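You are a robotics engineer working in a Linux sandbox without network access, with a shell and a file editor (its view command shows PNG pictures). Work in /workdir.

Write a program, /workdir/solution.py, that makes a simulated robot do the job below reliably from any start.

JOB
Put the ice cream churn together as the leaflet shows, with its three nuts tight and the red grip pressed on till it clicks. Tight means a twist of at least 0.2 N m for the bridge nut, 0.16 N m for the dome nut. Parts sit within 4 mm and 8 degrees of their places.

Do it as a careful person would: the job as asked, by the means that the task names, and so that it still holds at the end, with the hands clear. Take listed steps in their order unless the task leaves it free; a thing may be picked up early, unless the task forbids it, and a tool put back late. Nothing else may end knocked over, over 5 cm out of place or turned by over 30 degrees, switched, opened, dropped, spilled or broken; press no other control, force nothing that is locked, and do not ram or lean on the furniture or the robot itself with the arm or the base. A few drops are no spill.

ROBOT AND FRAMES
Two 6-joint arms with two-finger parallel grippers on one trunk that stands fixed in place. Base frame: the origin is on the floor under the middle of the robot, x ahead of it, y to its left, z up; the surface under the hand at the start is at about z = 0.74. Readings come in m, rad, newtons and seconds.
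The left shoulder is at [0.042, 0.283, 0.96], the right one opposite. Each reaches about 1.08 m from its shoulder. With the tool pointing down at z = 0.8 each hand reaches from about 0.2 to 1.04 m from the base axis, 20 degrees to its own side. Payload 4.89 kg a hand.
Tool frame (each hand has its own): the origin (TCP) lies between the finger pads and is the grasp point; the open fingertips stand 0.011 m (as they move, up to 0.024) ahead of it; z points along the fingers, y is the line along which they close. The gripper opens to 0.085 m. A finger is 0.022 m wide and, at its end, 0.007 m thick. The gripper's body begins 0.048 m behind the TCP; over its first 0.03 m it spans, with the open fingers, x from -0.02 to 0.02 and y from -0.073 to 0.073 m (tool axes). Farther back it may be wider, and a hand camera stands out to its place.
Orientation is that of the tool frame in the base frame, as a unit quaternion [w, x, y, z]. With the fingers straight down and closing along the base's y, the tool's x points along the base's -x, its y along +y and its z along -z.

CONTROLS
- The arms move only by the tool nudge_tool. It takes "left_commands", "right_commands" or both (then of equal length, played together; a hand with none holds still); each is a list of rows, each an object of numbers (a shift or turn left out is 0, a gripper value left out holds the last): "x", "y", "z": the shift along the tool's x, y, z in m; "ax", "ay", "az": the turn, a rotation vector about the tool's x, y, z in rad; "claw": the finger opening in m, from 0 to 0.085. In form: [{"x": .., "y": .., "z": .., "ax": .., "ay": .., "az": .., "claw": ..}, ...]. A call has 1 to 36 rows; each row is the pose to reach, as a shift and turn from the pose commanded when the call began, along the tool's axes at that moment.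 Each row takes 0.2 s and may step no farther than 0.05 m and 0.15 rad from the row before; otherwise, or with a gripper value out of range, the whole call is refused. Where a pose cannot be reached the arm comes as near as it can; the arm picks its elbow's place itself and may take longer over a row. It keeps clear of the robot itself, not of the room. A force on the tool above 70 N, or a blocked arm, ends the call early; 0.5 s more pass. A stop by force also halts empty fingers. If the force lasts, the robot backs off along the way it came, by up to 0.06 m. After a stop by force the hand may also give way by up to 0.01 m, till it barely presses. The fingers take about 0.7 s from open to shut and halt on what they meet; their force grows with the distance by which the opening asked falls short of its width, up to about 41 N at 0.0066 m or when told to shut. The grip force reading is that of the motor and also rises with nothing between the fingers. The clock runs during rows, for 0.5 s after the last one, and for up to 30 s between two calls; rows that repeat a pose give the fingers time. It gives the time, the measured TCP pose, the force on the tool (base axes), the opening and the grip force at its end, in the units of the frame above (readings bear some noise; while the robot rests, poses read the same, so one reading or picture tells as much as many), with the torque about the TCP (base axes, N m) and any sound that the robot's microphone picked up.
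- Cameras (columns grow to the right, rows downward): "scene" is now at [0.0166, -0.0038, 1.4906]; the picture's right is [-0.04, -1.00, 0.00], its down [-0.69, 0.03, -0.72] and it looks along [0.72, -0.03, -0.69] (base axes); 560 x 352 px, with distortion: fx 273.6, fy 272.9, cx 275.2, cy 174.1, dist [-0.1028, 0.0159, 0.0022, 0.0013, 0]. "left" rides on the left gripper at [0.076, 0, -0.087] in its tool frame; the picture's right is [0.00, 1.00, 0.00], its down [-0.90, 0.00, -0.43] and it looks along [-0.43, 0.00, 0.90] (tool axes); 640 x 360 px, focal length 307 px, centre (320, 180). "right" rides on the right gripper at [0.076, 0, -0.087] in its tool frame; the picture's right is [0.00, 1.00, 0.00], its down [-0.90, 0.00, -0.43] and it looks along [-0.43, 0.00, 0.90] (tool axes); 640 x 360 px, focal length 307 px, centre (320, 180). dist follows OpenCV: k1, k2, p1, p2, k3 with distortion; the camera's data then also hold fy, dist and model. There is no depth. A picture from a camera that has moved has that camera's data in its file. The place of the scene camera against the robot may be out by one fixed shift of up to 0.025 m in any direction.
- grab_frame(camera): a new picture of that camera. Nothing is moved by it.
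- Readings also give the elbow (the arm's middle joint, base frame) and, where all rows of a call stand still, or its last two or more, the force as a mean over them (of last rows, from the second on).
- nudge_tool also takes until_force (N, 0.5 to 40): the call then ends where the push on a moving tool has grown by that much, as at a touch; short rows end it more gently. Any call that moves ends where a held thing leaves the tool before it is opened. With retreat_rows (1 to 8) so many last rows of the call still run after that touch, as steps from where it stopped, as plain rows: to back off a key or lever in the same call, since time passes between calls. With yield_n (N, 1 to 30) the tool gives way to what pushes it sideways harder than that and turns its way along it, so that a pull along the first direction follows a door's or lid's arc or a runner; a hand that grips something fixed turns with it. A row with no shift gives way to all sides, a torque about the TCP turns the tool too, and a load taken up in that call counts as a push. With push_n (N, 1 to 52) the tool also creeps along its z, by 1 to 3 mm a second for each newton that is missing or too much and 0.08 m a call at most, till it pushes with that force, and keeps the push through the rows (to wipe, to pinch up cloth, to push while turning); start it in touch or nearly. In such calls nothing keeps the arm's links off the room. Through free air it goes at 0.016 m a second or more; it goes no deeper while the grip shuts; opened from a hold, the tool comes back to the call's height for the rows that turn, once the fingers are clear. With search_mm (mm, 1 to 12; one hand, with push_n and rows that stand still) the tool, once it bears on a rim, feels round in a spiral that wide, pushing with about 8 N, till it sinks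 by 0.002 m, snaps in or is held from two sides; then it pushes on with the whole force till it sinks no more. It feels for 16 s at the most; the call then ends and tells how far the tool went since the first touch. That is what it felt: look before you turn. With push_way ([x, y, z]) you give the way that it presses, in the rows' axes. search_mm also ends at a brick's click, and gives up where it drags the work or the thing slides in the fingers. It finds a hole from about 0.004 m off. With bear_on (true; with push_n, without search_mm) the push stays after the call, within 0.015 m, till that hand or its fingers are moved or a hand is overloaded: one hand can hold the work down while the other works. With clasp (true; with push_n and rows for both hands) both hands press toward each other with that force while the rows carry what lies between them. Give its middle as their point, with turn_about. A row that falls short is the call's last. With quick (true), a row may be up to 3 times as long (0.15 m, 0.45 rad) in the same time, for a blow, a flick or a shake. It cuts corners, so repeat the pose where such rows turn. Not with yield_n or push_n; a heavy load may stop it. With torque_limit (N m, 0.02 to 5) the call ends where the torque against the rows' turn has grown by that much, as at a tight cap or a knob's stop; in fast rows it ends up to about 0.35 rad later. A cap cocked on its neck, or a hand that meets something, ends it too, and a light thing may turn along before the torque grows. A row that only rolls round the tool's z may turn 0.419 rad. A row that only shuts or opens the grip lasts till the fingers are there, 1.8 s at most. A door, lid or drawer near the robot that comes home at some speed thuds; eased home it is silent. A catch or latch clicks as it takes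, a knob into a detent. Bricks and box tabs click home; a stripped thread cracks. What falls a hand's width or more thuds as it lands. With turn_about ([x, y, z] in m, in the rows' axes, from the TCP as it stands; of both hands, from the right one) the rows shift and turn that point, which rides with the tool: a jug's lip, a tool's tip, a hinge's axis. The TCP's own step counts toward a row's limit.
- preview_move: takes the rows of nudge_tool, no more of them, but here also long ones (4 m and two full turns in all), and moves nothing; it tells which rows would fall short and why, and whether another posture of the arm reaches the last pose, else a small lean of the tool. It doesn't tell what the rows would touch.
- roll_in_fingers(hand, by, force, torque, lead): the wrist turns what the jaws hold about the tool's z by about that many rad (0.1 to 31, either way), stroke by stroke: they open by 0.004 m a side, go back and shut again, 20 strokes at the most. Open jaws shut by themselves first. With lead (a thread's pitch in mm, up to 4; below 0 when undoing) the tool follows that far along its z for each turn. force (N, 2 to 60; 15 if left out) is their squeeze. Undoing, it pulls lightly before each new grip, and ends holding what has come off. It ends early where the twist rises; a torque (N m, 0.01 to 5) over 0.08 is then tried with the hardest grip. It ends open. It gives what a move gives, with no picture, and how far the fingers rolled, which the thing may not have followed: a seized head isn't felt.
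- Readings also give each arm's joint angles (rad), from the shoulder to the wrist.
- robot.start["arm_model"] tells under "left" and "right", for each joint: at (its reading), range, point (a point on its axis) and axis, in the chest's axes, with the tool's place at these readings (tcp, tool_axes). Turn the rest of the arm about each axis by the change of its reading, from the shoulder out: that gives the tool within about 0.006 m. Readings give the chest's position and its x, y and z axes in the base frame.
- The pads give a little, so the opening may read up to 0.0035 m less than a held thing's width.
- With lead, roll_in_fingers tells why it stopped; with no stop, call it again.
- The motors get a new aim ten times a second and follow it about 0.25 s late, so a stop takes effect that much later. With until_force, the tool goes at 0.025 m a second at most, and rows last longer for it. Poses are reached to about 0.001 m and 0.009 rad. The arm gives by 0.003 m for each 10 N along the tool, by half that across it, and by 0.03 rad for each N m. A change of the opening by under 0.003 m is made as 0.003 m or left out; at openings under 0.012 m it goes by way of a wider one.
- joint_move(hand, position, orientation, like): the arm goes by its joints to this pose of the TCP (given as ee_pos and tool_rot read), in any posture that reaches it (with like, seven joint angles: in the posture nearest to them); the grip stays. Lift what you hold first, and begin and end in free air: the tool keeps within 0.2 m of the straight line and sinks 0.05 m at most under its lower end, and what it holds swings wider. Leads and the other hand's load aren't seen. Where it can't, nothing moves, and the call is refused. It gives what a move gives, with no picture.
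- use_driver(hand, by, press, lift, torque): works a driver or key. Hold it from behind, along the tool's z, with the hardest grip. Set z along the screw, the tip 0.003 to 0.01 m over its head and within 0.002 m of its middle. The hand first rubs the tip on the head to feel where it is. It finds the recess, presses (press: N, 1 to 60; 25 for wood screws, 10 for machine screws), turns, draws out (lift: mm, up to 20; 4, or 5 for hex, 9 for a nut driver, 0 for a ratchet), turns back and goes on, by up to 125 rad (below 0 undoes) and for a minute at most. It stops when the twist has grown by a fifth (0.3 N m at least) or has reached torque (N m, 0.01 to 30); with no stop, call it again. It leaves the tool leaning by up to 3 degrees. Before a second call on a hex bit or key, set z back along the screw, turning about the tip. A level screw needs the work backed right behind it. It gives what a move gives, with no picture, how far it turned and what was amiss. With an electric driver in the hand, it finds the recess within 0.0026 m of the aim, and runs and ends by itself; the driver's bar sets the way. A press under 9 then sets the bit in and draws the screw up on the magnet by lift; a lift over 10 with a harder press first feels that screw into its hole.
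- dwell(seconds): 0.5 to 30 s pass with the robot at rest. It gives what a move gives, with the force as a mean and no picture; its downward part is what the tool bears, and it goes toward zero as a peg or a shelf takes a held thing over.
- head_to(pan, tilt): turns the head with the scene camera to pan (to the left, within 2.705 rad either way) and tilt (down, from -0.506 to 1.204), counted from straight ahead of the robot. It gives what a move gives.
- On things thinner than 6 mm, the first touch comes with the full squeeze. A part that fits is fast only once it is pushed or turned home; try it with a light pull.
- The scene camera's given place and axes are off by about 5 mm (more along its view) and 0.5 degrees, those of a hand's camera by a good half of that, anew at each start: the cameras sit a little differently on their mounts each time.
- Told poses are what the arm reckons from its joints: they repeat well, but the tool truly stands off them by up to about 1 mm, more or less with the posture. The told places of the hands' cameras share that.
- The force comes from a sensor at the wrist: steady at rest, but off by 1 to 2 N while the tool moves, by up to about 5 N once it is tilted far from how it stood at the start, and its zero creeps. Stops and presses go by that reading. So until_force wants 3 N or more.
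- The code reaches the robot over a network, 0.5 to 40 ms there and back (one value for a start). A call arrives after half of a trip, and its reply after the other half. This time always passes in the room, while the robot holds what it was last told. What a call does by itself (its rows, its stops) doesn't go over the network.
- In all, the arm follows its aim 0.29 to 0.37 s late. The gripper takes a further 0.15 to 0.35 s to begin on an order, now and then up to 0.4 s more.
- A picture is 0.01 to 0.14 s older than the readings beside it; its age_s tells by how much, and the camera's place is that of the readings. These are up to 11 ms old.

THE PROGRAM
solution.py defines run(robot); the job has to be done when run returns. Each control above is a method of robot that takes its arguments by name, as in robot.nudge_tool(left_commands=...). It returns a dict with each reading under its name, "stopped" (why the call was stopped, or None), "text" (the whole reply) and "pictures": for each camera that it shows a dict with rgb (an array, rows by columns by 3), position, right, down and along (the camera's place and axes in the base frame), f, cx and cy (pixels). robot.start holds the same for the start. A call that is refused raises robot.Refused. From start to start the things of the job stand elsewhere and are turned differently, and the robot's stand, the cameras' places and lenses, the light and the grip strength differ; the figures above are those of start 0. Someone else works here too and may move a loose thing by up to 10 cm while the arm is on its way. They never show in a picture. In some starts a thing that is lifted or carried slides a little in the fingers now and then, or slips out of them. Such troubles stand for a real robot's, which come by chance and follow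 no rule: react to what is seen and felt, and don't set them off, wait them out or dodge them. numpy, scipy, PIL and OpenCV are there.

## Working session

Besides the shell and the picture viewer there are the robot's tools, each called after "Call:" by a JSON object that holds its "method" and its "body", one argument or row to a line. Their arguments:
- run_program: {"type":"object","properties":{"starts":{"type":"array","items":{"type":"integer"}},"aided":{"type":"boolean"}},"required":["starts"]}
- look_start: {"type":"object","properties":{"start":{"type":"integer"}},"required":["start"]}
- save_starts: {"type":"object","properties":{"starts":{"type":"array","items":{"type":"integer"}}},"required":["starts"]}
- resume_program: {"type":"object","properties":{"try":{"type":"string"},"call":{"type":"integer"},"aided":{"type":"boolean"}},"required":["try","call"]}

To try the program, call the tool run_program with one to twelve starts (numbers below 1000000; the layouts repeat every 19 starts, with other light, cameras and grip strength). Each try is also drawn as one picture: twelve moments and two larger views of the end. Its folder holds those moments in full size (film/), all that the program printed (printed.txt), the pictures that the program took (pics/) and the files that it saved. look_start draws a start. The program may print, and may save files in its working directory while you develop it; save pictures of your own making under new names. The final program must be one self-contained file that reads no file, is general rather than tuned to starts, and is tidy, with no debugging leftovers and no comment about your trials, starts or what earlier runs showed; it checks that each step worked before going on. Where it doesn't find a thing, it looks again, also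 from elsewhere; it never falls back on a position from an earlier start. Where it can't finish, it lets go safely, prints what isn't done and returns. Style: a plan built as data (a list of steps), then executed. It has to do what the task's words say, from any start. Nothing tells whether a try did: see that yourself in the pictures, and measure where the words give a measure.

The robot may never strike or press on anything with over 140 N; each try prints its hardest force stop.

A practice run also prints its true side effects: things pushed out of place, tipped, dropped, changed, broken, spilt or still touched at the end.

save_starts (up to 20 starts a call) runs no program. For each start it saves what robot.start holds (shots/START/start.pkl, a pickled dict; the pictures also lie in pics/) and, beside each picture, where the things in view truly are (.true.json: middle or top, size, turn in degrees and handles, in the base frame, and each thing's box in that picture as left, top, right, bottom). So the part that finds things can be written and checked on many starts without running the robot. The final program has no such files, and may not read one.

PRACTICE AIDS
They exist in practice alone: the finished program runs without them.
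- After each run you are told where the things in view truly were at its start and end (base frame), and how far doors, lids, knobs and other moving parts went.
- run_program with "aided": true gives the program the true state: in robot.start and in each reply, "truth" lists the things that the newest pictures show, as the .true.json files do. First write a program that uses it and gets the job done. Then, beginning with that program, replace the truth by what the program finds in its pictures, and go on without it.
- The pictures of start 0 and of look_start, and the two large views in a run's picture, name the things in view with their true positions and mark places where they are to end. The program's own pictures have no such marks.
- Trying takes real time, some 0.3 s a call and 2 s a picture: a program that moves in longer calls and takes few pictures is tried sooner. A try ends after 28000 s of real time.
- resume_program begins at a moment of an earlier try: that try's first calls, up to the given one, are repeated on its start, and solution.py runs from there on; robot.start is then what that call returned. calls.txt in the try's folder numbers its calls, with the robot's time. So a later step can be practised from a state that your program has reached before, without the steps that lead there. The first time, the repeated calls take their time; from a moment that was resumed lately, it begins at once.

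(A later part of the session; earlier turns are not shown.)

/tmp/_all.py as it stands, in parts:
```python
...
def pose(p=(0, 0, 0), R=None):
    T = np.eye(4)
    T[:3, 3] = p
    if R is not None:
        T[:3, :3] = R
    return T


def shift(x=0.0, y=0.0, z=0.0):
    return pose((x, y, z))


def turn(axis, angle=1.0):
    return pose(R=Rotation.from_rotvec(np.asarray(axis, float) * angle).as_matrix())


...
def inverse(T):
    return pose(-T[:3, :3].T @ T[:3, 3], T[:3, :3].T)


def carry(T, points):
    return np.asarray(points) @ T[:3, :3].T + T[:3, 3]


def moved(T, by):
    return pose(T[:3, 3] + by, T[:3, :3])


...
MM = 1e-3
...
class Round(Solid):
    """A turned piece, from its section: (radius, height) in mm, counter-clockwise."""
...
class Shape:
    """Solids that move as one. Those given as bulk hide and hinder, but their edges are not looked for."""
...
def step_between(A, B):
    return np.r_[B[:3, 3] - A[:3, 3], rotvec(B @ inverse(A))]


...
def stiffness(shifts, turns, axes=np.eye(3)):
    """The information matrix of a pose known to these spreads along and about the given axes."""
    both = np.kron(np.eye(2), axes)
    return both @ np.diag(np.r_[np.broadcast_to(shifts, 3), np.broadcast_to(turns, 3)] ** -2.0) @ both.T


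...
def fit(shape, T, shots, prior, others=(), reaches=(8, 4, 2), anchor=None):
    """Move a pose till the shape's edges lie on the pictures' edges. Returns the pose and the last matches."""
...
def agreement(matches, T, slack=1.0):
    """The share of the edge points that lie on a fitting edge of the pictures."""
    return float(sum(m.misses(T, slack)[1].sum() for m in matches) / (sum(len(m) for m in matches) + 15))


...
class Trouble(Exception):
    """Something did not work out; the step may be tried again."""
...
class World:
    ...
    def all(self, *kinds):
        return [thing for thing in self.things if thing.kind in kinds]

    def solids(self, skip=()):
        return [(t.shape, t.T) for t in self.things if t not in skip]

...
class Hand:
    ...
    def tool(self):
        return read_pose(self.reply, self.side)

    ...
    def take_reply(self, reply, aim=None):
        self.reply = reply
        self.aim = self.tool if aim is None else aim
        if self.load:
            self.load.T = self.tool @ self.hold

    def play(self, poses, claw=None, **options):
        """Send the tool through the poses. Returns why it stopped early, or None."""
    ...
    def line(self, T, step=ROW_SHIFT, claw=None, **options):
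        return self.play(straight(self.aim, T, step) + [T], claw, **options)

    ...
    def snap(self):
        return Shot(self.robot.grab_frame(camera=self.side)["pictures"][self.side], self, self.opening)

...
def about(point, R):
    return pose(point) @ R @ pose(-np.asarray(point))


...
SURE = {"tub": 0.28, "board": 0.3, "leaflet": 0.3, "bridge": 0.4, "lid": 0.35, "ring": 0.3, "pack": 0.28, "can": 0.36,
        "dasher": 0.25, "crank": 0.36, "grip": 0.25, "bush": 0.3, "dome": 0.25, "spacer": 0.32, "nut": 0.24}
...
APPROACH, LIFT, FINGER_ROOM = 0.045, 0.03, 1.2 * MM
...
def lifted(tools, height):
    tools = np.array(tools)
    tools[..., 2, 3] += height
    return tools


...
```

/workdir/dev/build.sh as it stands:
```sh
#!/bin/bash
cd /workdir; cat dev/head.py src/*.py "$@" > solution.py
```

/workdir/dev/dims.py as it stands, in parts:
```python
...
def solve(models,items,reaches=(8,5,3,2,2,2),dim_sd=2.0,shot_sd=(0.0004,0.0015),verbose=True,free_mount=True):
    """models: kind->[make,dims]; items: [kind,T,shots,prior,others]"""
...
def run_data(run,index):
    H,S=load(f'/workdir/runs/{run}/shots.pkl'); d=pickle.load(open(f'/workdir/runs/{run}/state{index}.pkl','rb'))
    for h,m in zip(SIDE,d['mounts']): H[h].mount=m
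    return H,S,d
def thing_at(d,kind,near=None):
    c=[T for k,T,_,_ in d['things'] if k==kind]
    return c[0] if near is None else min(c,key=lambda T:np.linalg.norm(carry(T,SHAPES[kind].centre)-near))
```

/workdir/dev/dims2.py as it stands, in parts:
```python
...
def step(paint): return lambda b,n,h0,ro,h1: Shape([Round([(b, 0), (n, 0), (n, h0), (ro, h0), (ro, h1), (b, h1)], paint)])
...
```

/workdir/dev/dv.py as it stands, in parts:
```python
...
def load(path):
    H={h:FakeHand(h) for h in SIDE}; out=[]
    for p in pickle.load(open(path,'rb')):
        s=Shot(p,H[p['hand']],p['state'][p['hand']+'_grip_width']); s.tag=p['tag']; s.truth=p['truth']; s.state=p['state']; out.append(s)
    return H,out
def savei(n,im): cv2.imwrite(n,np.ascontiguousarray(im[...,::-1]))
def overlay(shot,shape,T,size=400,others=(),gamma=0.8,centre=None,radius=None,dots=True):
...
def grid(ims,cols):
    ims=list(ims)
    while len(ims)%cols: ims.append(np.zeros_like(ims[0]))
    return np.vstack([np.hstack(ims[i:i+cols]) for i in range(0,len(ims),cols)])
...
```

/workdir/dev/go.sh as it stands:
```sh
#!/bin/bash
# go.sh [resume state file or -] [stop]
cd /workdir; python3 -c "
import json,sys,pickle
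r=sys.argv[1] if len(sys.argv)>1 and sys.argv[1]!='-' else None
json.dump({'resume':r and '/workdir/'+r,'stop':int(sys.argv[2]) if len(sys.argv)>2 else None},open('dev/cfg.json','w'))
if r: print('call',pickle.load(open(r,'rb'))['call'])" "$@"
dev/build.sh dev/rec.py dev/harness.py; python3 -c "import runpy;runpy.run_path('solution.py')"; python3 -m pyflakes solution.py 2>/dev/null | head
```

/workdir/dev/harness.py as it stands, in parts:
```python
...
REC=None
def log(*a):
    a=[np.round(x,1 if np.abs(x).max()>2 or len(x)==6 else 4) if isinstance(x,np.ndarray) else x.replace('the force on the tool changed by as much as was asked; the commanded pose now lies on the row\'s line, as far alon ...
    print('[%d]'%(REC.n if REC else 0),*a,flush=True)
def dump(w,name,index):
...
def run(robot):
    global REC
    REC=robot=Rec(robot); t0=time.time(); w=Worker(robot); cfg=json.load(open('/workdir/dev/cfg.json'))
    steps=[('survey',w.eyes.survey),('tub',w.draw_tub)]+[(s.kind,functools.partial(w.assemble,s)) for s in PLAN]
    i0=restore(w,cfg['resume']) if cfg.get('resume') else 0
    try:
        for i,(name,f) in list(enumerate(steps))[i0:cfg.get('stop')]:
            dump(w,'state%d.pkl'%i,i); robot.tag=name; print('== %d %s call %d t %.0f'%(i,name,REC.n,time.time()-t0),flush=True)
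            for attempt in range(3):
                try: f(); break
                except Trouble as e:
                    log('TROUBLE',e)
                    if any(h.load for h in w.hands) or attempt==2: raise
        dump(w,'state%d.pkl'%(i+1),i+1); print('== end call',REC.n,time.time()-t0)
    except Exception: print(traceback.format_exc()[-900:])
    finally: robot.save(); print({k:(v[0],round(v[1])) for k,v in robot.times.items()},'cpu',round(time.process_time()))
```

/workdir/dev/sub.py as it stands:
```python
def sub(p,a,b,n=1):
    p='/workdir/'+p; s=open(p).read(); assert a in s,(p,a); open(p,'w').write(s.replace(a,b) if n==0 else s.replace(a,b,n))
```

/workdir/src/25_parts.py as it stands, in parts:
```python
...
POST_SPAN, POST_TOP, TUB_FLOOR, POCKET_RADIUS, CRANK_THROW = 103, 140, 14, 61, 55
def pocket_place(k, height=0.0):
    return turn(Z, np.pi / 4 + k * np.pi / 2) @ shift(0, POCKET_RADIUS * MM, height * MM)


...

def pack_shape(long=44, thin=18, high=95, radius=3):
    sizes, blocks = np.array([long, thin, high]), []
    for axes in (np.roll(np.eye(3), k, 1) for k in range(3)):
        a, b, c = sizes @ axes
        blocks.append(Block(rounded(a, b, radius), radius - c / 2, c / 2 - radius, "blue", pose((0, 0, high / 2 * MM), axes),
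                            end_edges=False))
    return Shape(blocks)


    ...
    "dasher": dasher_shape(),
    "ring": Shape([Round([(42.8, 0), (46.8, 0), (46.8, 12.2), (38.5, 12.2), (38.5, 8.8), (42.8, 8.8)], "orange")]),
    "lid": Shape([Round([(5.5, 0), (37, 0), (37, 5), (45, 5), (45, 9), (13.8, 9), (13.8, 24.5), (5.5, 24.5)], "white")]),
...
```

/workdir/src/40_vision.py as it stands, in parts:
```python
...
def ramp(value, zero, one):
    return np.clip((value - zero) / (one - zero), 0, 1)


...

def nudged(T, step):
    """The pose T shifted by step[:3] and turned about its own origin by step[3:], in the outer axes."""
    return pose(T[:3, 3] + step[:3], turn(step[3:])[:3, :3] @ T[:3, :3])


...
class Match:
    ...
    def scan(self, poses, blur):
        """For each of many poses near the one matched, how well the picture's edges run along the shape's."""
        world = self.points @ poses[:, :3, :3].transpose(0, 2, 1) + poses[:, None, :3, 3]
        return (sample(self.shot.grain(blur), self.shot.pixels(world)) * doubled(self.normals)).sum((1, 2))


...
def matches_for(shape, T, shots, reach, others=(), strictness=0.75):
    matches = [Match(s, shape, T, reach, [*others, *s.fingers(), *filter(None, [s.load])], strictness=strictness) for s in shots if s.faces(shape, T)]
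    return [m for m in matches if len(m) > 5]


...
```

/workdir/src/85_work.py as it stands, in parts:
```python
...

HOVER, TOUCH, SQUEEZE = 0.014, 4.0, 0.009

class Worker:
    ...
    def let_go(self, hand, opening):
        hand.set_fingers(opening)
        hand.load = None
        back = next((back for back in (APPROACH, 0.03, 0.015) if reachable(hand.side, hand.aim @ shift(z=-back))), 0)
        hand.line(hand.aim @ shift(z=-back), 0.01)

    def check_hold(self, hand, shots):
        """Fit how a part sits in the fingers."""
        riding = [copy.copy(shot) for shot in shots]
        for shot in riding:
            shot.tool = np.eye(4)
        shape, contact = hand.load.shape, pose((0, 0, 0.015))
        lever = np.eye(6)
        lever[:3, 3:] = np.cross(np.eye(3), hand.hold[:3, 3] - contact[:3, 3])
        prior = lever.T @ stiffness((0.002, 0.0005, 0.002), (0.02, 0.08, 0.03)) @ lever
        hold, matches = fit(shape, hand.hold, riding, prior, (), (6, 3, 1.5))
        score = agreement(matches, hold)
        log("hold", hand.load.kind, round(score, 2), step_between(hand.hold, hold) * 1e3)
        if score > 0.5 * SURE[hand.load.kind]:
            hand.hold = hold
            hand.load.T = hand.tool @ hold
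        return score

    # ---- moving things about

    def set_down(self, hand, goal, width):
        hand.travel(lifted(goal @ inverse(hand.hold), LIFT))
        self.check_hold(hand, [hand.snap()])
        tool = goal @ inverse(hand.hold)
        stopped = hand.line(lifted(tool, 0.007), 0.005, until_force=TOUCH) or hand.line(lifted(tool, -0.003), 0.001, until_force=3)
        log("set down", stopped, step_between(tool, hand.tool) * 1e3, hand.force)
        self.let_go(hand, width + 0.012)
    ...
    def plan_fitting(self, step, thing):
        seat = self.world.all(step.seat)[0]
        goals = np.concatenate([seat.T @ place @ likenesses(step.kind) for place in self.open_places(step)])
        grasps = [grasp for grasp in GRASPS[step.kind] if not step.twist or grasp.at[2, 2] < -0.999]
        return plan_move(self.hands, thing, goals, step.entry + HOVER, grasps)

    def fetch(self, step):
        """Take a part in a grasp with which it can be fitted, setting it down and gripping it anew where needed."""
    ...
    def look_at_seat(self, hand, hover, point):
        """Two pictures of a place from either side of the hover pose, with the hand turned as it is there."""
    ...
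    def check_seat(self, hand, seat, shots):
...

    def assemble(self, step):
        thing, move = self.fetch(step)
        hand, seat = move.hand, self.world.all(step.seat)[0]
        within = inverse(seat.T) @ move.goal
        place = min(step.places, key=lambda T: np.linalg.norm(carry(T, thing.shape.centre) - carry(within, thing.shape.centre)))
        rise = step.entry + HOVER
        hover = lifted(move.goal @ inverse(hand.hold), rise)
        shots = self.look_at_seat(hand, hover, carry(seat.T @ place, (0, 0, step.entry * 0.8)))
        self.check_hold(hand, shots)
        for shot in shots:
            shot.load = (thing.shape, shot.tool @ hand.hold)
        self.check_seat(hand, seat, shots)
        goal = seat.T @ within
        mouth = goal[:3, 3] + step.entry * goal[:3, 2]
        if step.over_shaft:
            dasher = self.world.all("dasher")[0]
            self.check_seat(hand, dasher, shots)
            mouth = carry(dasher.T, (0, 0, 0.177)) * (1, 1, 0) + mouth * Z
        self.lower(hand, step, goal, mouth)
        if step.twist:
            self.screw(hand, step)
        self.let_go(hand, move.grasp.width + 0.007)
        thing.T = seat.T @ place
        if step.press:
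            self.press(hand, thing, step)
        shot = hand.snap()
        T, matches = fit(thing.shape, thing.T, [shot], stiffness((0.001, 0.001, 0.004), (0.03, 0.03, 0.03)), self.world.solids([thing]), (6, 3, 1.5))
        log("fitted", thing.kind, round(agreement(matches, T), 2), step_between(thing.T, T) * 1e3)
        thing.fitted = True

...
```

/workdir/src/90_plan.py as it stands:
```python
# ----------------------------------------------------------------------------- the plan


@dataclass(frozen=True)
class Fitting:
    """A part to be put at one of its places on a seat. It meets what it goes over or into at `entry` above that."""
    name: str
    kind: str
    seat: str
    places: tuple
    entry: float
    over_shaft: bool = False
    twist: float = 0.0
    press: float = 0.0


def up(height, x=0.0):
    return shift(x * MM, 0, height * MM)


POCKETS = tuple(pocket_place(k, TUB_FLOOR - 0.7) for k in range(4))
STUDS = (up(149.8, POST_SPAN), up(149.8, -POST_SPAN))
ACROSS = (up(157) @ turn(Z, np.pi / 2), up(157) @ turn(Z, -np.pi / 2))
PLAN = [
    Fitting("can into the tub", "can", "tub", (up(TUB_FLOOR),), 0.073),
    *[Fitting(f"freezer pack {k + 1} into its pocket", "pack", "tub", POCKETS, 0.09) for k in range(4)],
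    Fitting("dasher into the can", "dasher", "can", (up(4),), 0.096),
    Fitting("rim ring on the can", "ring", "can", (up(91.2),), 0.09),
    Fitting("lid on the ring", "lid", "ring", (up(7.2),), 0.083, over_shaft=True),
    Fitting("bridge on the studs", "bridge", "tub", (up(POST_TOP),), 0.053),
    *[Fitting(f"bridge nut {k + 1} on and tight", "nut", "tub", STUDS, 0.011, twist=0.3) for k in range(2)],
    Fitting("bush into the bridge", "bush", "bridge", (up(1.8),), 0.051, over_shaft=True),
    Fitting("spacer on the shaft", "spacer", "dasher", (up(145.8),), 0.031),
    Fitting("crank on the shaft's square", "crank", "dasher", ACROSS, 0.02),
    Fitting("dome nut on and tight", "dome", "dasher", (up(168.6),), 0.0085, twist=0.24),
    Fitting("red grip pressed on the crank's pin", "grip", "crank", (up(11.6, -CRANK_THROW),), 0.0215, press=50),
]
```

View /workdir/v/a.png

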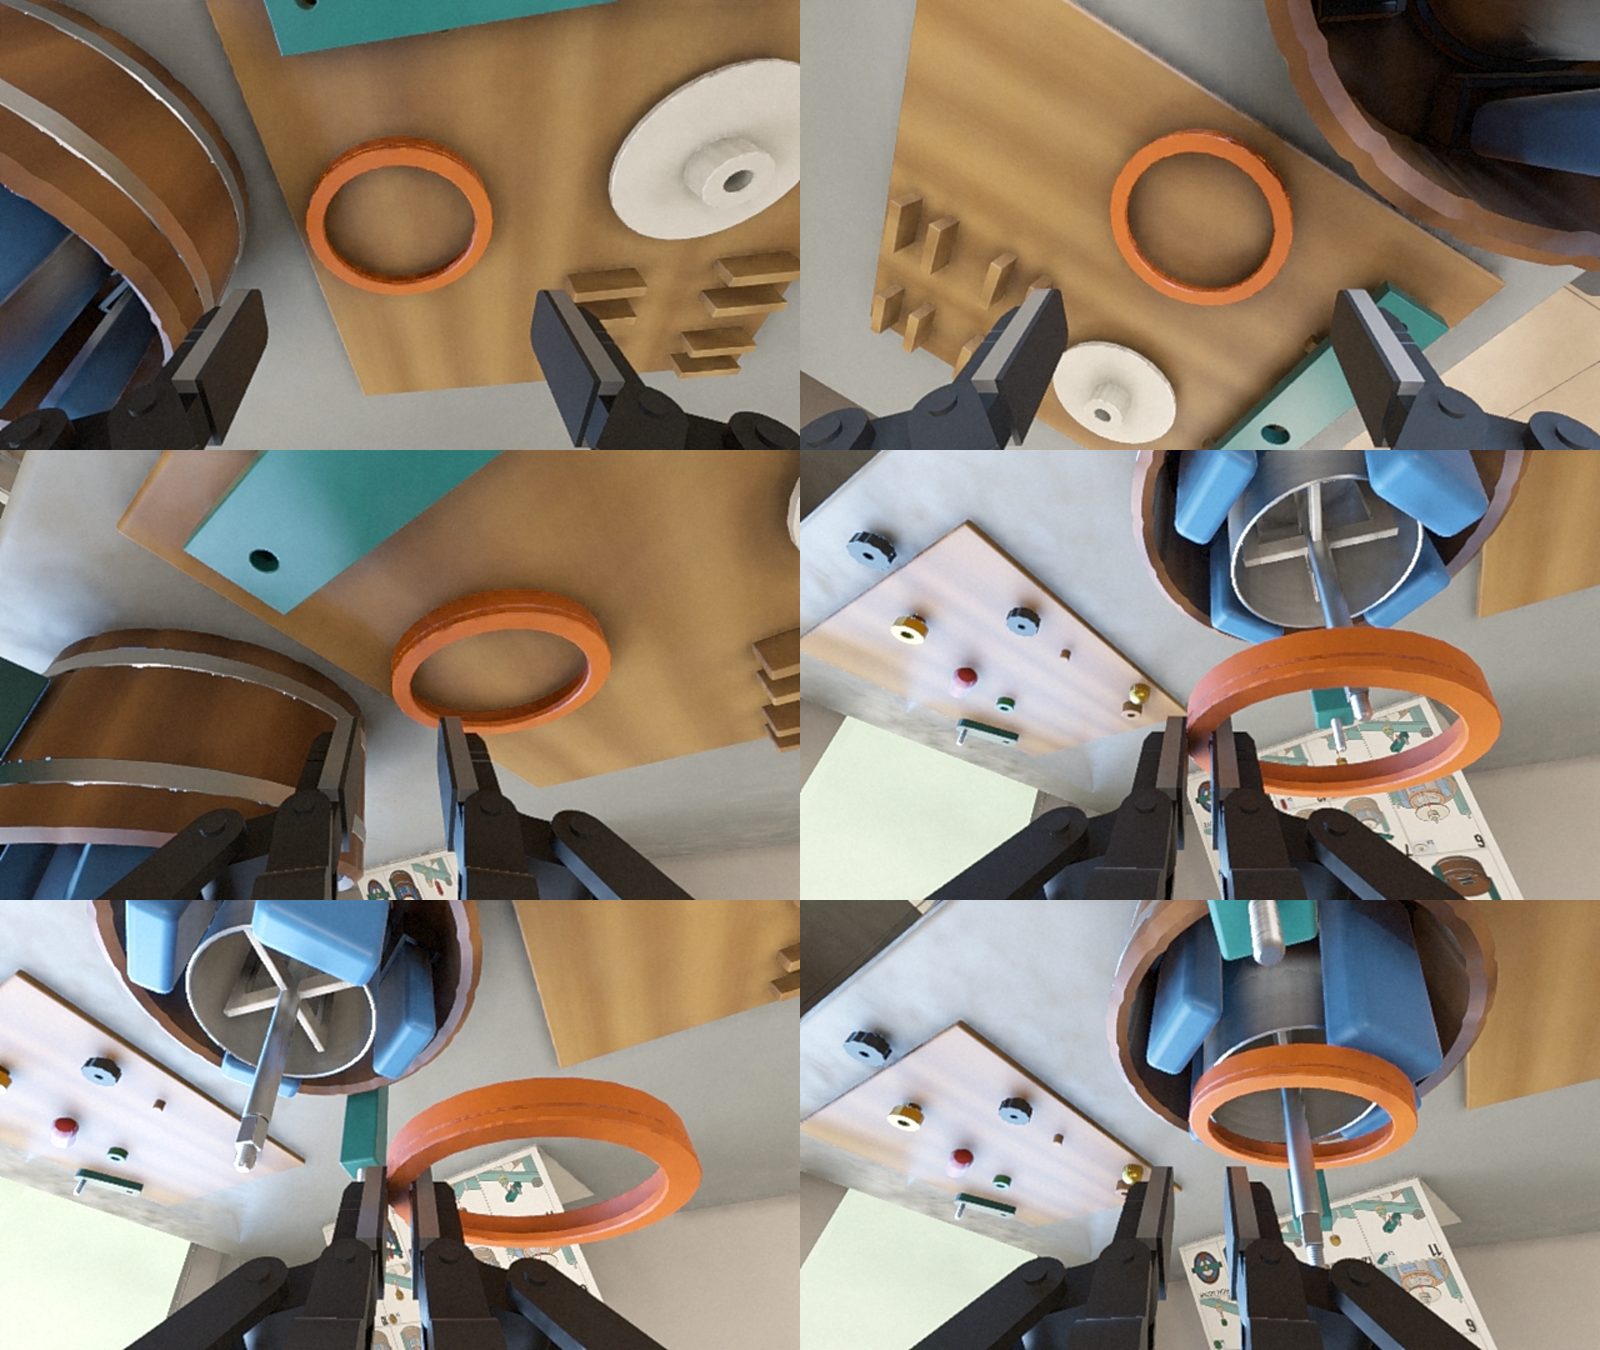

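```bash
cd /workdir && cat > /tmp/a.py <<'E'
exec(open('/workdir/dev/dims.py').read())
H,S,d=run_data('010_start0',8)
ss=[s for s in S if s.tag=='ring']
def ring(ro,h,ri,hi): return Shape([Round([(43, 0), (ro, 0), (ro, h), (ri, h), (ri, hi), (43, hi)], "orange")])
T0=thing_at(d,'ring')
T0=pose((.7414,.2284,.748))
hold=inverse(ss[2].tool@shift(z=APPROACH))@T0
for hi in (4,6,8):
    M={'ring':[ring,dict(ro=46.7,h=12.5,ri=38.3,hi=hi)]}
    items=[['ring',T0,ss[:3],stiffness((.002,.002,.0001),(.0005,.0005,.001))]]+[['ring',s.tool@hold,[s],stiffness(.002,.03)] for s in ss[3:5]]
    solve(M,items,reaches=(5,3,2,2),free_mount=False)
sh=ring(**M['ring'][1])
savei('v/a.png',grid([overlay(s,sh,it[1],600) for it in items for s in it[2]][1:],2))
E
python3 /tmp/a.py
```

```text
ring ro=46.74(0.07) h=12.37(0.05) ri=38.45(0.06) hi=5.00(0.08)
left [ 0.31   1.201 -0.661  7.657  2.305  1.935] [0.001 0.001 0.001 0.001 0.001 0.001]
shot rms [0.061 0.079 0.073 0.393 0.619 0.052] agree 0.46993936190437824
ring ro=46.74(0.07) h=12.38(0.05) ri=38.45(0.06) hi=5.06(0.08)
left [ 0.311  1.202 -0.661  7.657  2.305  1.935] [0.001 0.001 0.001 0.001 0.001 0.001]
shot rms [0.063 0.079 0.074 0.399 0.602 0.059] agree 0.47018063610511207
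ring ro=46.72(0.07) h=12.32(0.05) ri=38.46(0.06) hi=9.41(0.10)
left [ 0.312  1.202 -0.662  7.657  2.305  1.935] [0.001 0.001 0.001 0.001 0.001 0.001]
shot rms [0.065 0.058 0.099 0.396 0.512 0.048] agree 0.4641668355411627
```

View /workdir/v/a.png

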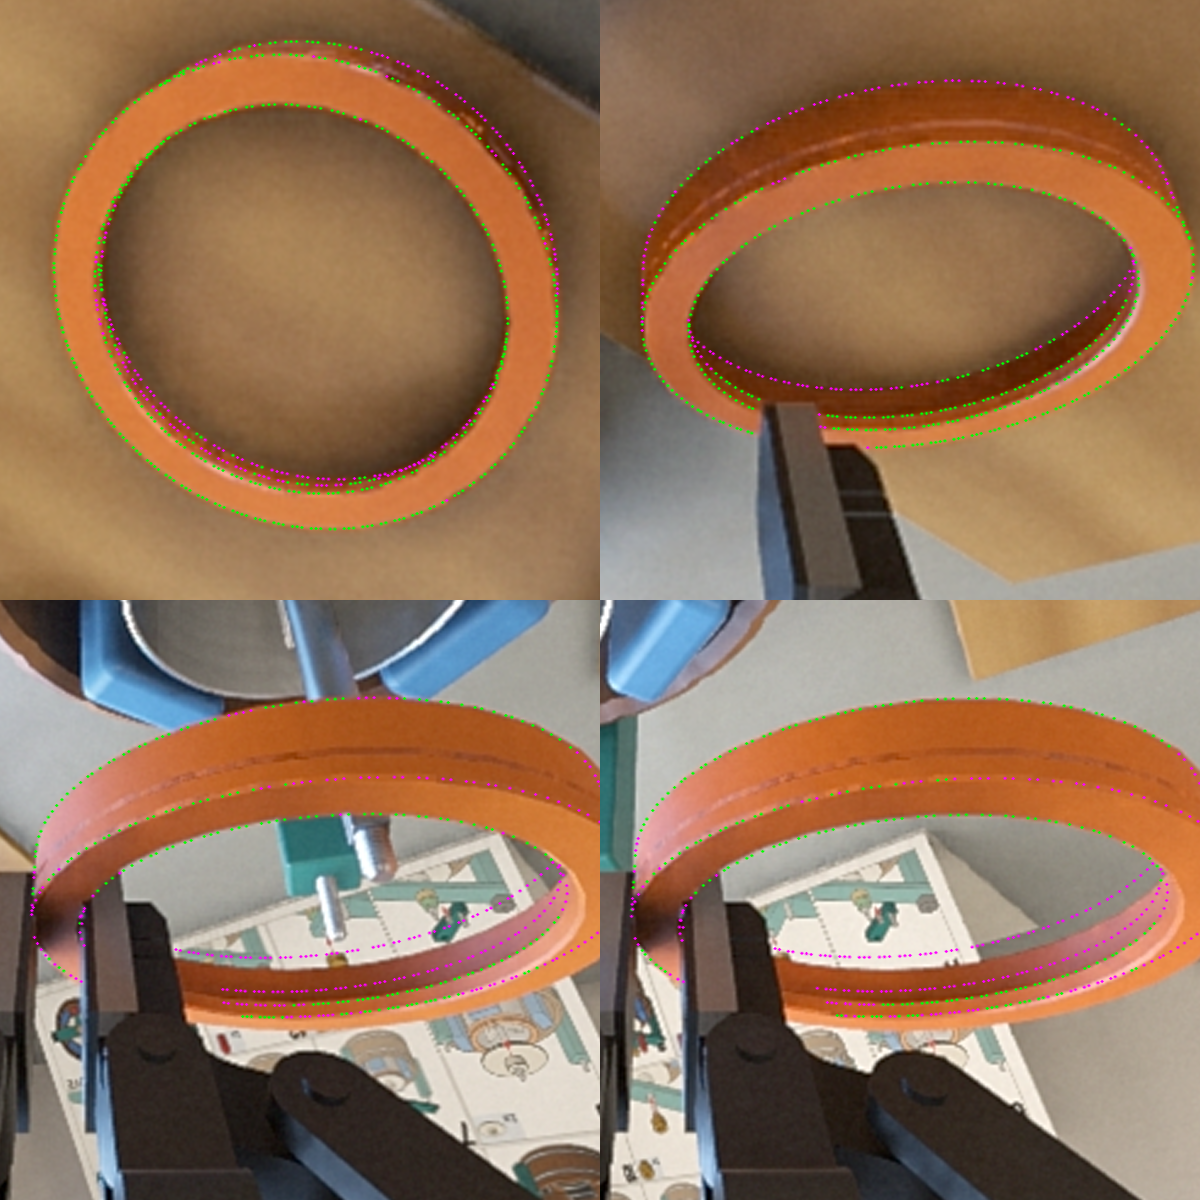

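```bash
cd /workdir && for d in runs/008_start*; do echo $d $(stat -c '%y' $d/printed.txt | cut -c12-19) $(stat -c '%y' $d/shots.pkl | cut -c12-19) $(stat -c '%w' $d | cut -c12-19) $(tail -1 $d/calls.txt) $(tail -1 $d/printed.txt | cut -c1-100); done
cat > /tmp/a.py <<'E'
exec(open('/workdir/dev/dims.py').read())
H,S,d=run_data('010_start0',8)
ss=[s for s in S if s.tag=='ring']
def ring(ro,h,ri,hi,a): return Shape([Round([(a, 0), (ro, 0), (ro, h), (ri, h), (ri, hi), (a, hi)], "orange")])
T0=pose((.7414,.2284,.748))
hold=inverse(ss[2].tool@shift(z=APPROACH))@T0
sh=ring(46.75,12.3,38.45,8.3,43)
rs=[copy.copy(s) for s in ss[3:5]]
for s in rs: s.tool=np.eye(4)
res=[]
for a in np.arange(-.1,.11,.025):
  for dz in (-.003,0,.003):
    G=shift(z=dz)@about((0,0,.015),turn(Y,a))@hold
    T,m=fit(sh,G,rs,stiffness(.002,.03),(),(3,2,1.5)); res.append((agreement(m,T),T,a,dz))
res.sort(key=lambda r:-r[0])
for r in res[:8]: print(round(r[0],3),step_between(hold,r[1])*1e3,r[2:])
hold=res[0][1]
M={'ring':[ring,dict(ro=46.7,h=12.3,ri=38.4,hi=8.3,a=43)]}
items=[['ring',T0,ss[:3],stiffness((.002,.002,.0001),(.0005,.0005,.001))]]+[['ring',s.tool@hold,[s],stiffness(.002,.03)] for s in ss[3:5]]
solve(M,items,reaches=(2,2,1.5),free_mount=False)
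sh=ring(**M['ring'][1])
savei('v/a.png',grid([overlay(s,sh,it[1],600) for it in items for s in it[2]][3:],2))
E
python3 /tmp/a.py
```

```text
runs/008_start19 20:38:17 20:39:06 20:38:15 21 42.3 s grab_frame [0.57545739 0.00993969] -0.026179938779914945 1.2726405
runs/008_start20 20:38:01 20:38:50 20:37:58 22 46.8 s grab_frame [0.575 0.005] 0.0 1.4102393
runs/008_start21 20:38:45 20:39:28 20:38:43 19 39.8 s grab_frame [ 0.44547727 -0.36769553] -0.7853981633974484 1.1387663
runs/008_start22 20:38:22 20:38:59 20:38:17 18 29.4 s grab_frame [0.565 0.035] 0.0 1.2039227
runs/008_start23 20:38:03 20:38:55 20:37:59 24 49.7 s grab_frame [0.585 0.025] 0.0 1.1288822
runs/008_start24 20:38:02 20:38:40 20:37:59 19 33.4 s grab_frame [ 0.585 -0.025] 0.0 1.3269422
runs/008_start25 20:38:20 20:39:01 20:38:16 19 31.0 s grab_frame [ 0.575 -0.005] 0.0 1.3026445
runs/008_start26 20:37:59 20:38:35 20:37:57 19 31.2 s grab_frame [0.575 0.015] 0.0 1.1726803
runs/008_start27 20:38:22 20:39:05 20:38:16 19 35.2 s grab_frame [5.75195616e-01 5.68854024e-05] 0.026179938779914945 1.4127688
runs/008_start28 20:38:46 20:39:18 20:38:44 18 28.4 s grab_frame [0.565 0.035] 0.0 1.3335755
0.593 [  1.9     0.105  -4.937 -67.016   3.684  19.628] (np.float64(-0.05000000000000002), -0.003)
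0.573 [  1.891   0.098  -4.902 -66.587   3.811  19.709] (np.float64(-0.025000000000000022), -0.003)
0.469 [  1.4    -0.306  -4.845 -55.533  -8.974  23.329] (np.float64(-0.07500000000000001), -0.003)
0.438 [  2.096  -0.282  -2.825 -37.376  31.757  12.518] (np.float64(0.024999999999999967), 0)
0.438 [  2.1    -0.246  -2.818 -38.869  31.889  11.644] (np.float64(-2.7755575615628914e-17), 0)
0.413 [  2.765   0.304  -0.455 -36.984  74.337  10.878] (np.float64(0.07499999999999996), 0.003)
0.412 [  2.79    0.399  -0.466 -37.635  74.926  12.353] (np.float64(0.04999999999999996), 0.003)
0.409 [  2.874   0.268  -0.68  -30.216  74.922  22.359] (np.float64(0.07499999999999996), 0)
ring ro=46.94(0.07) h=11.93(0.05) ri=38.46(0.06) hi=8.92(0.06) a=42.57(0.12)
left [ 0.31   1.201 -0.661  7.657  2.305  1.935] [0.001 0.001 0.001 0.001 0.001 0.001]
shot rms [0.097 0.161 0.067 0.425 0.595 0.081] agree 0.5806332988308497
```

View /workdir/v/a.png

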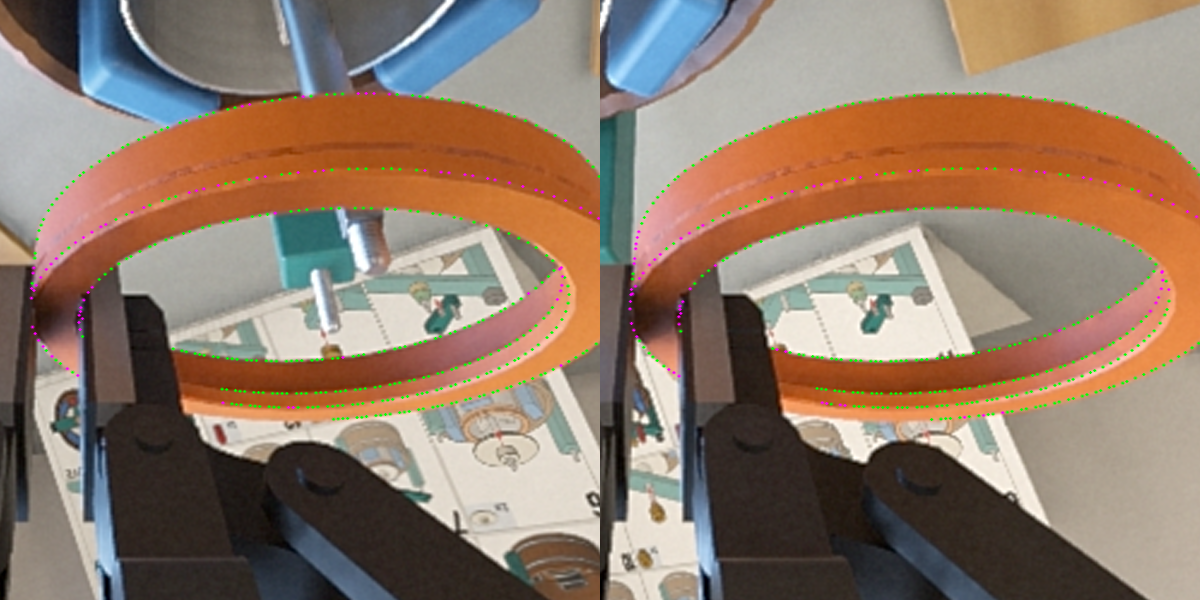

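```bash
cd /workdir
cat > /tmp/e.py <<'E'
exec(open('/workdir/dev/sub.py').read())
sub('src/25_parts.py','def pack_shape(long=44, thin=18, high=95, radius=3):','def pack_shape(long=43.8, thin=17.8, high=94.8, radius=4.5):')
sub('src/25_parts.py','[(42.8, 0), (46.8, 0), (46.8, 12.2), (38.5, 12.2), (38.5, 8.8), (42.8, 8.8)]','[(42.7, 0), (46.9, 0), (46.9, 12), (38.5, 12), (38.5, 9), (42.7, 9)]')
s=open('src/85_work.py').read()
a=s.index('    def check_hold'); b=s.index('    # ---- moving things about')
s=s[:a]+'''    def check_hold(self, hand, shots):
        """Fit how a part sits in the fingers, allowing for its having slid or swung between them."""
        riding = [copy.copy(shot) for shot in shots]
        for shot in riding:
            shot.tool, shot.load = np.eye(4), None
        shape, pads = hand.load.shape, np.array([0, 0, 0.015])
        lever = np.eye(6)
        lever[:3, 3:] = np.cross(np.eye(3), hand.hold[:3, 3] - pads)
        prior = lever.T @ stiffness((0.003, 0.0007, 0.003), (0.04, 0.1, 0.04)) @ lever
        matches, guesses = matches_for(shape, hand.hold, riding, 1), [hand.hold]
        for scale in (1, 2, 4):
            slips = hand.random.normal(size=(1500, 6)) * (1.5 * MM * scale, 0.5 * MM, 1.5 * MM * scale, 0.04, 0.05 * scale, 0.03)
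            poses = np.array([nudged(pose(pads), slip) for slip in slips]) @ pose(-pads) @ hand.hold
            guesses += list(poses[np.argsort(-sum((match.scan(poses, 1.5) for match in matches), np.zeros(len(poses))))[:3]])
        fits = [fit(shape, guess, riding, prior, (), (4, 2, 1.5), hand.hold) for guess in guesses]
        score, hold = max(((agreement(found, T), T) for T, found in fits), key=first)
        log("hold", hand.load.kind, round(score, 2), step_between(hand.hold, hold) * 1e3, round(agreement(*fits[0][::-1]), 2))
        if score > 0.5 * SURE[hand.load.kind]:
            hand.hold = hold
            hand.load.T = hand.tool @ hold
        return score

'''+s[b:]
a=s.index('    def assemble')
s=s[:a]+'''    def line_up(self, hand, step, within):
        """Measure the held part and its seat. Returns the part's goal and the place where it first meets the work."""
        thing, seat = hand.load, self.world.all(step.seat)[0]
        goal = seat.T @ within
        hover = lifted(goal @ inverse(hand.hold), step.catches[0] * MM + HOVER)
        shots = self.look_at_seat(hand, hover, goal[:3, 3] + 0.8 * step.catches[0] * MM * Z)
        self.check_hold(hand, shots)
        for shot in shots:
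            shot.load = (thing.shape, shot.tool @ hand.hold)
        self.check_seat(hand, seat, shots)
        goal = seat.T @ within
        mouth = carry(goal, (0, 0, step.catches[0] * MM))
        if step.over_shaft:
            dasher = self.world.all("dasher")[0]
            self.check_seat(hand, dasher, shots)
            mouth[:2] = carry(dasher.T, (0, 0, 0.177))[:2]
        return goal, mouth

    def assemble(self, step):
        thing, move = self.fetch(step)
        hand, seat = move.hand, self.world.all(step.seat)[0]
        within = inverse(seat.T) @ move.goal
        place = min(step.places, key=lambda T: np.linalg.norm(carry(T, thing.shape.centre) - carry(within, thing.shape.centre)))
        for attempt in range(3):
            goal, mouth = self.line_up(hand, step, within)
            if self.lower(hand, step, goal, mouth):
                break
            hand.line(lifted(hand.aim, goal[2, 3] + step.catches[0] * MM + HOVER - thing.T[2, 3]), 0.006)
        else:
            raise Trouble(f"the {thing.kind} does not go into its place")
        if step.twist:
            self.screw(hand, step)
        self.let_go(hand, move.grasp.width + 0.007)
        thing.T = seat.T @ place
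        if step.press:
            self.press(hand, thing, step)
        shot = hand.snap()
        T, matches = fit(thing.shape, thing.T, [shot], stiffness((0.001, 0.001, 0.004), (0.03, 0.03, 0.03)), self.world.solids([thing]), (6, 3, 1.5))
        log("fitted", thing.kind, round(agreement(matches, T), 2), step_between(thing.T, T) * 1e3)
        thing.fitted = True

    def lower(self, hand, step, goal, mouth):
        """Bring a held part down on its place, slowly wherever it may catch. Returns whether it got there."""
        tool, entry = goal @ inverse(hand.hold), step.catches[0] * MM
        aside = (mouth - goal[:3, 3]) * (1, 1, 0)

        def at(height):
            return moved(tool, height * Z + aside * ramp(height, entry - 0.032, entry - 0.022) * step.over_shaft)

        def height():
            return hand.load.T[2, 3] - goal[2, 3]

        hand.line(at(entry + HOVER), 0.01)
        hand.line(at(entry + 0.004), 0.003)
        lag = hand.aim @ inverse(hand.tool)
        log("lag", step_between(hand.tool, hand.aim) * 1e3)
        rest = step.rest * MM
        heights = [entry + 0.004]
        while heights[-1] > rest - 0.004:
            near = any(-0.004 < heights[-1] - catch * MM < 0.008 for catch in (*step.catches, step.rest))
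            heights.append(heights[-1] - (0.0015 if near else 0.005))
        stopped = hand.play([lag @ at(h) for h in heights], until_force=TOUCH)
        log("lowered", stopped, round(height() * 1e3, 1), step_between(at(height()), hand.tool) * 1e3, hand.force)
        for _ in range(3):
            before = height()
            if before < rest + SEATED:
                return True
            way = (-Z @ hand.aim[:3, :3]).tolist()
            stopped = hand.play([hand.aim] * 2, push_n=10, search_mm=3, push_way=way)
            log("felt", stopped, hand.reply["text"][:400], round(height() * 1e3, 1), step_between(at(height()), hand.tool) * 1e3, hand.force)
            if height() > before - 0.004:
                break
        return height() < rest + SEATED + 0.003

    def screw(self, hand, step):
        for _ in range(3):
            reply = self.robot.roll_in_fingers(hand=hand.side, by=31, torque=step.twist, lead=1.0)
            hand.take_reply(reply)
            log(reply["stopped"], reply["text"][:500], hand.tool[:3, 3])
            if reply["stopped"]:
                break

    def press(self, hand, thing, step):
        pass


'''
s=s.replace('HOVER, TOUCH, SQUEEZE = 0.014, 4.0, 0.009','HOVER, TOUCH, SQUEEZE, SEATED = 0.014, 5.0, 0.009, 0.002').replace('step.entry + HOVER','step.catches[0] * MM + HOVER')
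open('src/85_work.py','w').write(s)
open('src/90_plan.py','w').write('''# ----------------------------------------------------------------------------- the plan


@dataclass(frozen=True)
class Fitting:
    """A part to be put at one of its places on a seat. On its way down it may catch at the given heights (mm) over that
    place, and it comes to rest at `rest`, from where it is screwed or pressed home."""
    name: str
    kind: str
    seat: str
    places: tuple
    catches: tuple
    rest: float = 0.0
    over_shaft: bool = False
    twist: float = 0.0
    press: float = 0.0


def up(height, x=0.0):
    return shift(x * MM, 0, height * MM)


POCKETS = tuple(pocket_place(k, TUB_FLOOR) for k in range(4))
STUDS = (up(149.8, POST_SPAN), up(149.8, -POST_SPAN))
ACROSS = (up(157) @ turn(Z, np.pi / 2), up(157) @ turn(Z, -np.pi / 2))
PLAN = [
    Fitting("can into the tub", "can", "tub", (up(TUB_FLOOR),), (73, 3)),
    *[Fitting(f"freezer pack {k + 1} into its pocket", "pack", "tub", POCKETS, (100, 22)) for k in range(4)],
    Fitting("dasher into the can", "dasher", "can", (up(4),), (96, 81, 9)),
    Fitting("rim ring on the can", "ring", "can", (up(91),), (90, 9)),
    Fitting("lid on the ring", "lid", "ring", (up(7),), (83, 73, 63, 5), over_shaft=True),
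    Fitting("bridge on the studs", "bridge", "tub", (up(POST_TOP),), (55, 21)),
    *[Fitting(f"bridge nut {k + 1} on and tight", "nut", "tub", STUDS, (11,), 10, twist=0.3) for k in range(2)],
    Fitting("bush into the bridge", "bush", "bridge", (up(1.8),), (53, 44, 33, 8), over_shaft=True),
    Fitting("spacer on the shaft", "spacer", "dasher", (up(143.8),), (33, 24, 13)),
    Fitting("crank on the shaft's square", "crank", "dasher", ACROSS, (20, 10)),
    Fitting("dome nut on and tight", "dome", "dasher", (up(168.6),), (8.5,), 7, twist=0.24),
    Fitting("red grip pressed on the crank's pin", "grip", "crank", (up(11.6, -CRANK_THROW),), (21.5,), 10, press=50),
]
''')
E
python3 /tmp/e.py; sed -i 's/^def nudged/def nudged/' src/40_vision.py; dev/go.sh runs/009_start0/state3.pkl 12
```

```text
call 68
```

```bash
cd /workdir && python3 - <<'E'
exec(open('/workdir/dev/sub.py').read())
sub('dev/harness.py',"    print('[%d]'%(REC.n if REC else 0),*a,flush=True)","    with open('log.txt','a') as f: print('[%d]'%(REC.n if REC else 0),*a,file=f)")
sub('dev/harness.py',"print('== %d %s call %d t %.0f'%(i,name,REC.n,time.time()-t0),flush=True)","log('== %d %s t %.0f'%(i,name,time.time()-t0))")
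sub('dev/harness.py',"    except Exception: print(traceback.format_exc()[-900:])","    except Exception: log(traceback.format_exc()); print(i,name,traceback.format_exc()[-200:])")
E
dev/go.sh - 12
```

```text
(no output)
```

Call:
{"method": "run_program", "body": {
  "starts": [0,22,26],
  "aided": true
}}

```text
start 0: the program ran to its end; ended at 690 s after 279 calls; force stops 0; side effects: churn nut1 on the floor; picture: runs/011_start0/film.png
truly, at the start (base frame, m): churn tub middle [0.895, 0.034, 0.82], turned -13.0 degrees; cream can middle [0.861, 0.227, 0.798], turned -90.0 degrees; freezer pack middle [0.946, 0.465, 0.787], turned 88.0 degrees; freezer pack middle [0.934, 0.292, 0.787], turned -96.0 degrees; freezer pack middle [0.797, 0.545, 0.749], turned -2.0 degrees; freezer pack middle [0.816, 0.342, 0.795], turned -90.0 degrees; churn dasher middle [0.918, -0.284, 0.836], turned -84.0 degrees; rim ring middle [0.741, 0.229, 0.754], turned -90.0 degrees; churn lid middle [0.726, 0.377, 0.76], turned -90.0 degrees; churn bridge middle [0.633, 0.317, 0.761], turned -90.0 degrees; brass bush middle [0.674, -0.292, 0.758], turned -37.0 degrees; short spacer middle [0.815, -0.339, 0.754], turned 29.0 degrees; churn crank middle [0.856, -0.424, 0.764], turned -160.0 degrees; bridge nut middle [0.717, -0.193, 0.757], turned -54.0 degrees; bridge nut middle [0.612, -0.241, 0.749], turned -76.0 degrees; dome nut middle [0.87, -0.174, 0.758], turned -123.0 degrees
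truly, at the end (base frame, m): churn tub middle [0.698, 0.065, 0.82], turned -12.0 degrees; cream can middle [0.697, 0.066, 0.804], turned -107.0 degrees; freezer pack middle [0.748, 0.099, 0.801], turned 123.0 degrees; freezer pack middle [0.73, 0.014, 0.801], turned -147.0 degrees; freezer pack middle [0.664, 0.116, 0.801], turned 33.0 degrees; freezer pack middle [0.647, 0.032, 0.801], turned 122.0 degrees; churn dasher middle [0.698, 0.067, 0.846], turned -100.0 degrees; rim ring middle [0.698, 0.068, 0.851], turned -82.0 degrees; churn lid middle [0.698, 0.068, 0.866], turned -114.0 degrees; churn bridge middle [0.698, 0.064, 0.885], turned 168.0 degrees; brass bush middle [0.674, -0.292, 0.758], turned -37.0 degrees; short spacer middle [0.815, -0.339, 0.754], turned 29.0 degrees; churn crank middle [0.856, -0.424, 0.764], turned -160.0 degrees; bridge nut middle [0.717, -0.193, 0.757], turned -54.0 degrees; bridge nut middle [0.581, 0.52, 0.011], turned 82.0 degrees; dome nut middle [0.87, -0.174, 0.758], turned -123.0 degrees
truly, parts that move: second door slides from 0 (shut) to 375 (open) mm: 0 at the start, 0 to 0 on the way, 0 at the end
== end call 279 998.9632375240326
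{'nudge_tool': (198, 815), 'grab_frame': (80, 45), 'roll_in_fingers': (1, 30)} cpu 93

start 22: the program ran to its end; ended at 582 s after 276 calls; force stops 0; side effects: none; picture: runs/011_start22/film.png
truly, at the start (base frame, m): churn tub middle [0.875, -0.004, 0.82], turned -12.0 degrees; cream can middle [0.861, 0.235, 0.798], turned -97.0 degrees; freezer pack middle [0.769, 0.475, 0.795], turned 173.0 degrees; freezer pack middle [0.952, 0.535, 0.762], turned -106.0 degrees; freezer pack middle [1.004, 0.387, 0.749], turned -93.0 degrees; freezer pack middle [0.708, 0.332, 0.795], turned 166.0 degrees; churn dasher middle [0.793, -0.416, 0.836], turned 173.0 degrees; rim ring middle [0.75, 0.232, 0.754], turned -177.0 degrees; churn lid middle [0.745, 0.4, 0.76], turned -97.0 degrees; churn bridge middle [0.646, 0.352, 0.761], turned -97.0 degrees; brass bush middle [0.812, -0.29, 0.758], turned -36.0 degrees; short spacer middle [0.917, -0.284, 0.754], turned 97.0 degrees; churn crank middle [0.692, -0.406, 0.764], turned 32.0 degrees; bridge nut middle [0.643, -0.194, 0.757], turned 162.0 degrees; bridge nut middle [0.806, -0.238, 0.757], turned -58.0 degrees; dome nut middle [0.636, -0.347, 0.758], turned -130.0 degrees
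truly, at the end (base frame, m): churn tub middle [0.698, -0.023, 0.82], turned -10.0 degrees; cream can middle [0.698, -0.024, 0.804], turned -120.0 degrees; freezer pack middle [0.664, 0.027, 0.801], turned 35.0 degrees; freezer pack middle [0.905, 0.115, 0.787], turned 180.0 degrees; freezer pack middle [0.648, -0.058, 0.801], turned 125.0 degrees; freezer pack middle [0.732, -0.074, 0.801], turned 35.0 degrees; churn dasher middle [0.793, -0.416, 0.836], turned 173.0 degrees; rim ring middle [0.75, 0.232, 0.754], turned -177.0 degrees; churn lid middle [0.745, 0.4, 0.76], turned -97.0 degrees; churn bridge middle [0.646, 0.352, 0.761], turned -97.0 degrees; brass bush middle [0.812, -0.29, 0.758], turned -36.0 degrees; short spacer middle [0.917, -0.284, 0.754], turned 97.0 degrees; churn crank middle [0.692, -0.406, 0.764], turned 32.0 degrees; bridge nut middle [0.643, -0.194, 0.757], turned 162.0 degrees; bridge nut middle [0.806, -0.238, 0.757], turned -58.0 degrees; dome nut middle [0.636, -0.347, 0.758], turned -130.0 degrees
truly, parts that move: second door slides from 0 (shut) to 375 (open) mm: 0 at the start, 0 to 0 on the way, 0 at the end
6 pack etch(step)
                  ~~~~~~~~~~^^^^^^
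  File "solution.py", line 1741, in fetch
    raise Trouble(f"no grasp on the {thing.kind} was found")
<run_path>.Trouble: no grasp on the pack was found

{'nudge_tool': (203, 553), 'grab_frame': (73, 44)} cpu 87

start 26: the program ran to its end; ended at 894 s after 319 calls; force stops 0; side effects: none; picture: runs/011_start26/film.png
truly, at the start (base frame, m): churn tub middle [0.887, -0.002, 0.82], turned -173.0 degrees; cream can middle [0.943, 0.197, 0.798], turned 129.0 degrees; freezer pack middle [0.973, 0.485, 0.749], turned -74.0 degrees; freezer pack middle [0.898, 0.39, 0.795], turned -166.0 degrees; freezer pack middle [0.819, 0.42, 0.795], turned -76.0 degrees; freezer pack middle [0.939, 0.317, 0.795], turned -172.0 degrees; churn dasher middle [0.927, -0.192, 0.836], turned -34.0 degrees; rim ring middle [0.795, 0.21, 0.754], turned -76.0 degrees; churn lid middle [0.719, 0.393, 0.76], turned -162.0 degrees; churn bridge middle [0.668, 0.269, 0.761], turned -76.0 degrees; brass bush middle [0.729, -0.361, 0.758], turned 179.0 degrees; short spacer middle [0.72, -0.216, 0.754], turned -129.0 degrees; churn crank middle [0.938, -0.44, 0.764], turned 176.0 degrees; bridge nut middle [0.641, -0.339, 0.757], turned -55.0 degrees; bridge nut middle [0.711, -0.432, 0.757], turned 15.0 degrees; dome nut middle [0.87, -0.305, 0.758], turned -10.0 degrees
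truly, at the end (base frame, m): churn tub middle [0.698, -0.053, 0.82], turned -173.0 degrees; cream can middle [0.698, -0.052, 0.804], turned 95.0 degrees; freezer pack middle [0.651, -0.017, 0.801], turned -128.0 degrees; freezer pack middle [0.661, -0.101, 0.801], turned 143.0 degrees; freezer pack middle [0.744, -0.091, 0.801], turned -128.0 degrees; freezer pack middle [0.735, -0.005, 0.801], turned -38.0 degrees; churn dasher middle [0.697, -0.051, 0.846], turned 8.0 degrees; rim ring middle [0.697, -0.052, 0.851], turned -83.0 degrees; churn lid middle [0.697, -0.052, 0.866], turned 161.0 degrees; churn bridge middle [0.697, -0.053, 0.885], turned 8.0 degrees; brass bush middle [0.729, -0.361, 0.758], turned 179.0 degrees; short spacer middle [0.72, -0.216, 0.754], turned -129.0 degrees; churn crank middle [0.938, -0.44, 0.764], turned 176.0 degrees; bridge nut middle [0.641, -0.339, 0.757], turned -55.0 degrees; bridge nut middle [0.596, -0.066, 0.899], turned -3.0 degrees; dome nut middle [0.87, -0.305, 0.758], turned -10.0 degrees
truly, parts that move: second door slides from 0 (shut) to 375 (open) mm: 0 at the start, 0 to 0 on the way, 0 at the end
== end call 319 1272.528823375702
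{'nudge_tool': (224, 787), 'grab_frame': (92, 49), 'roll_in_fingers': (3, 311)} cpu 99
```

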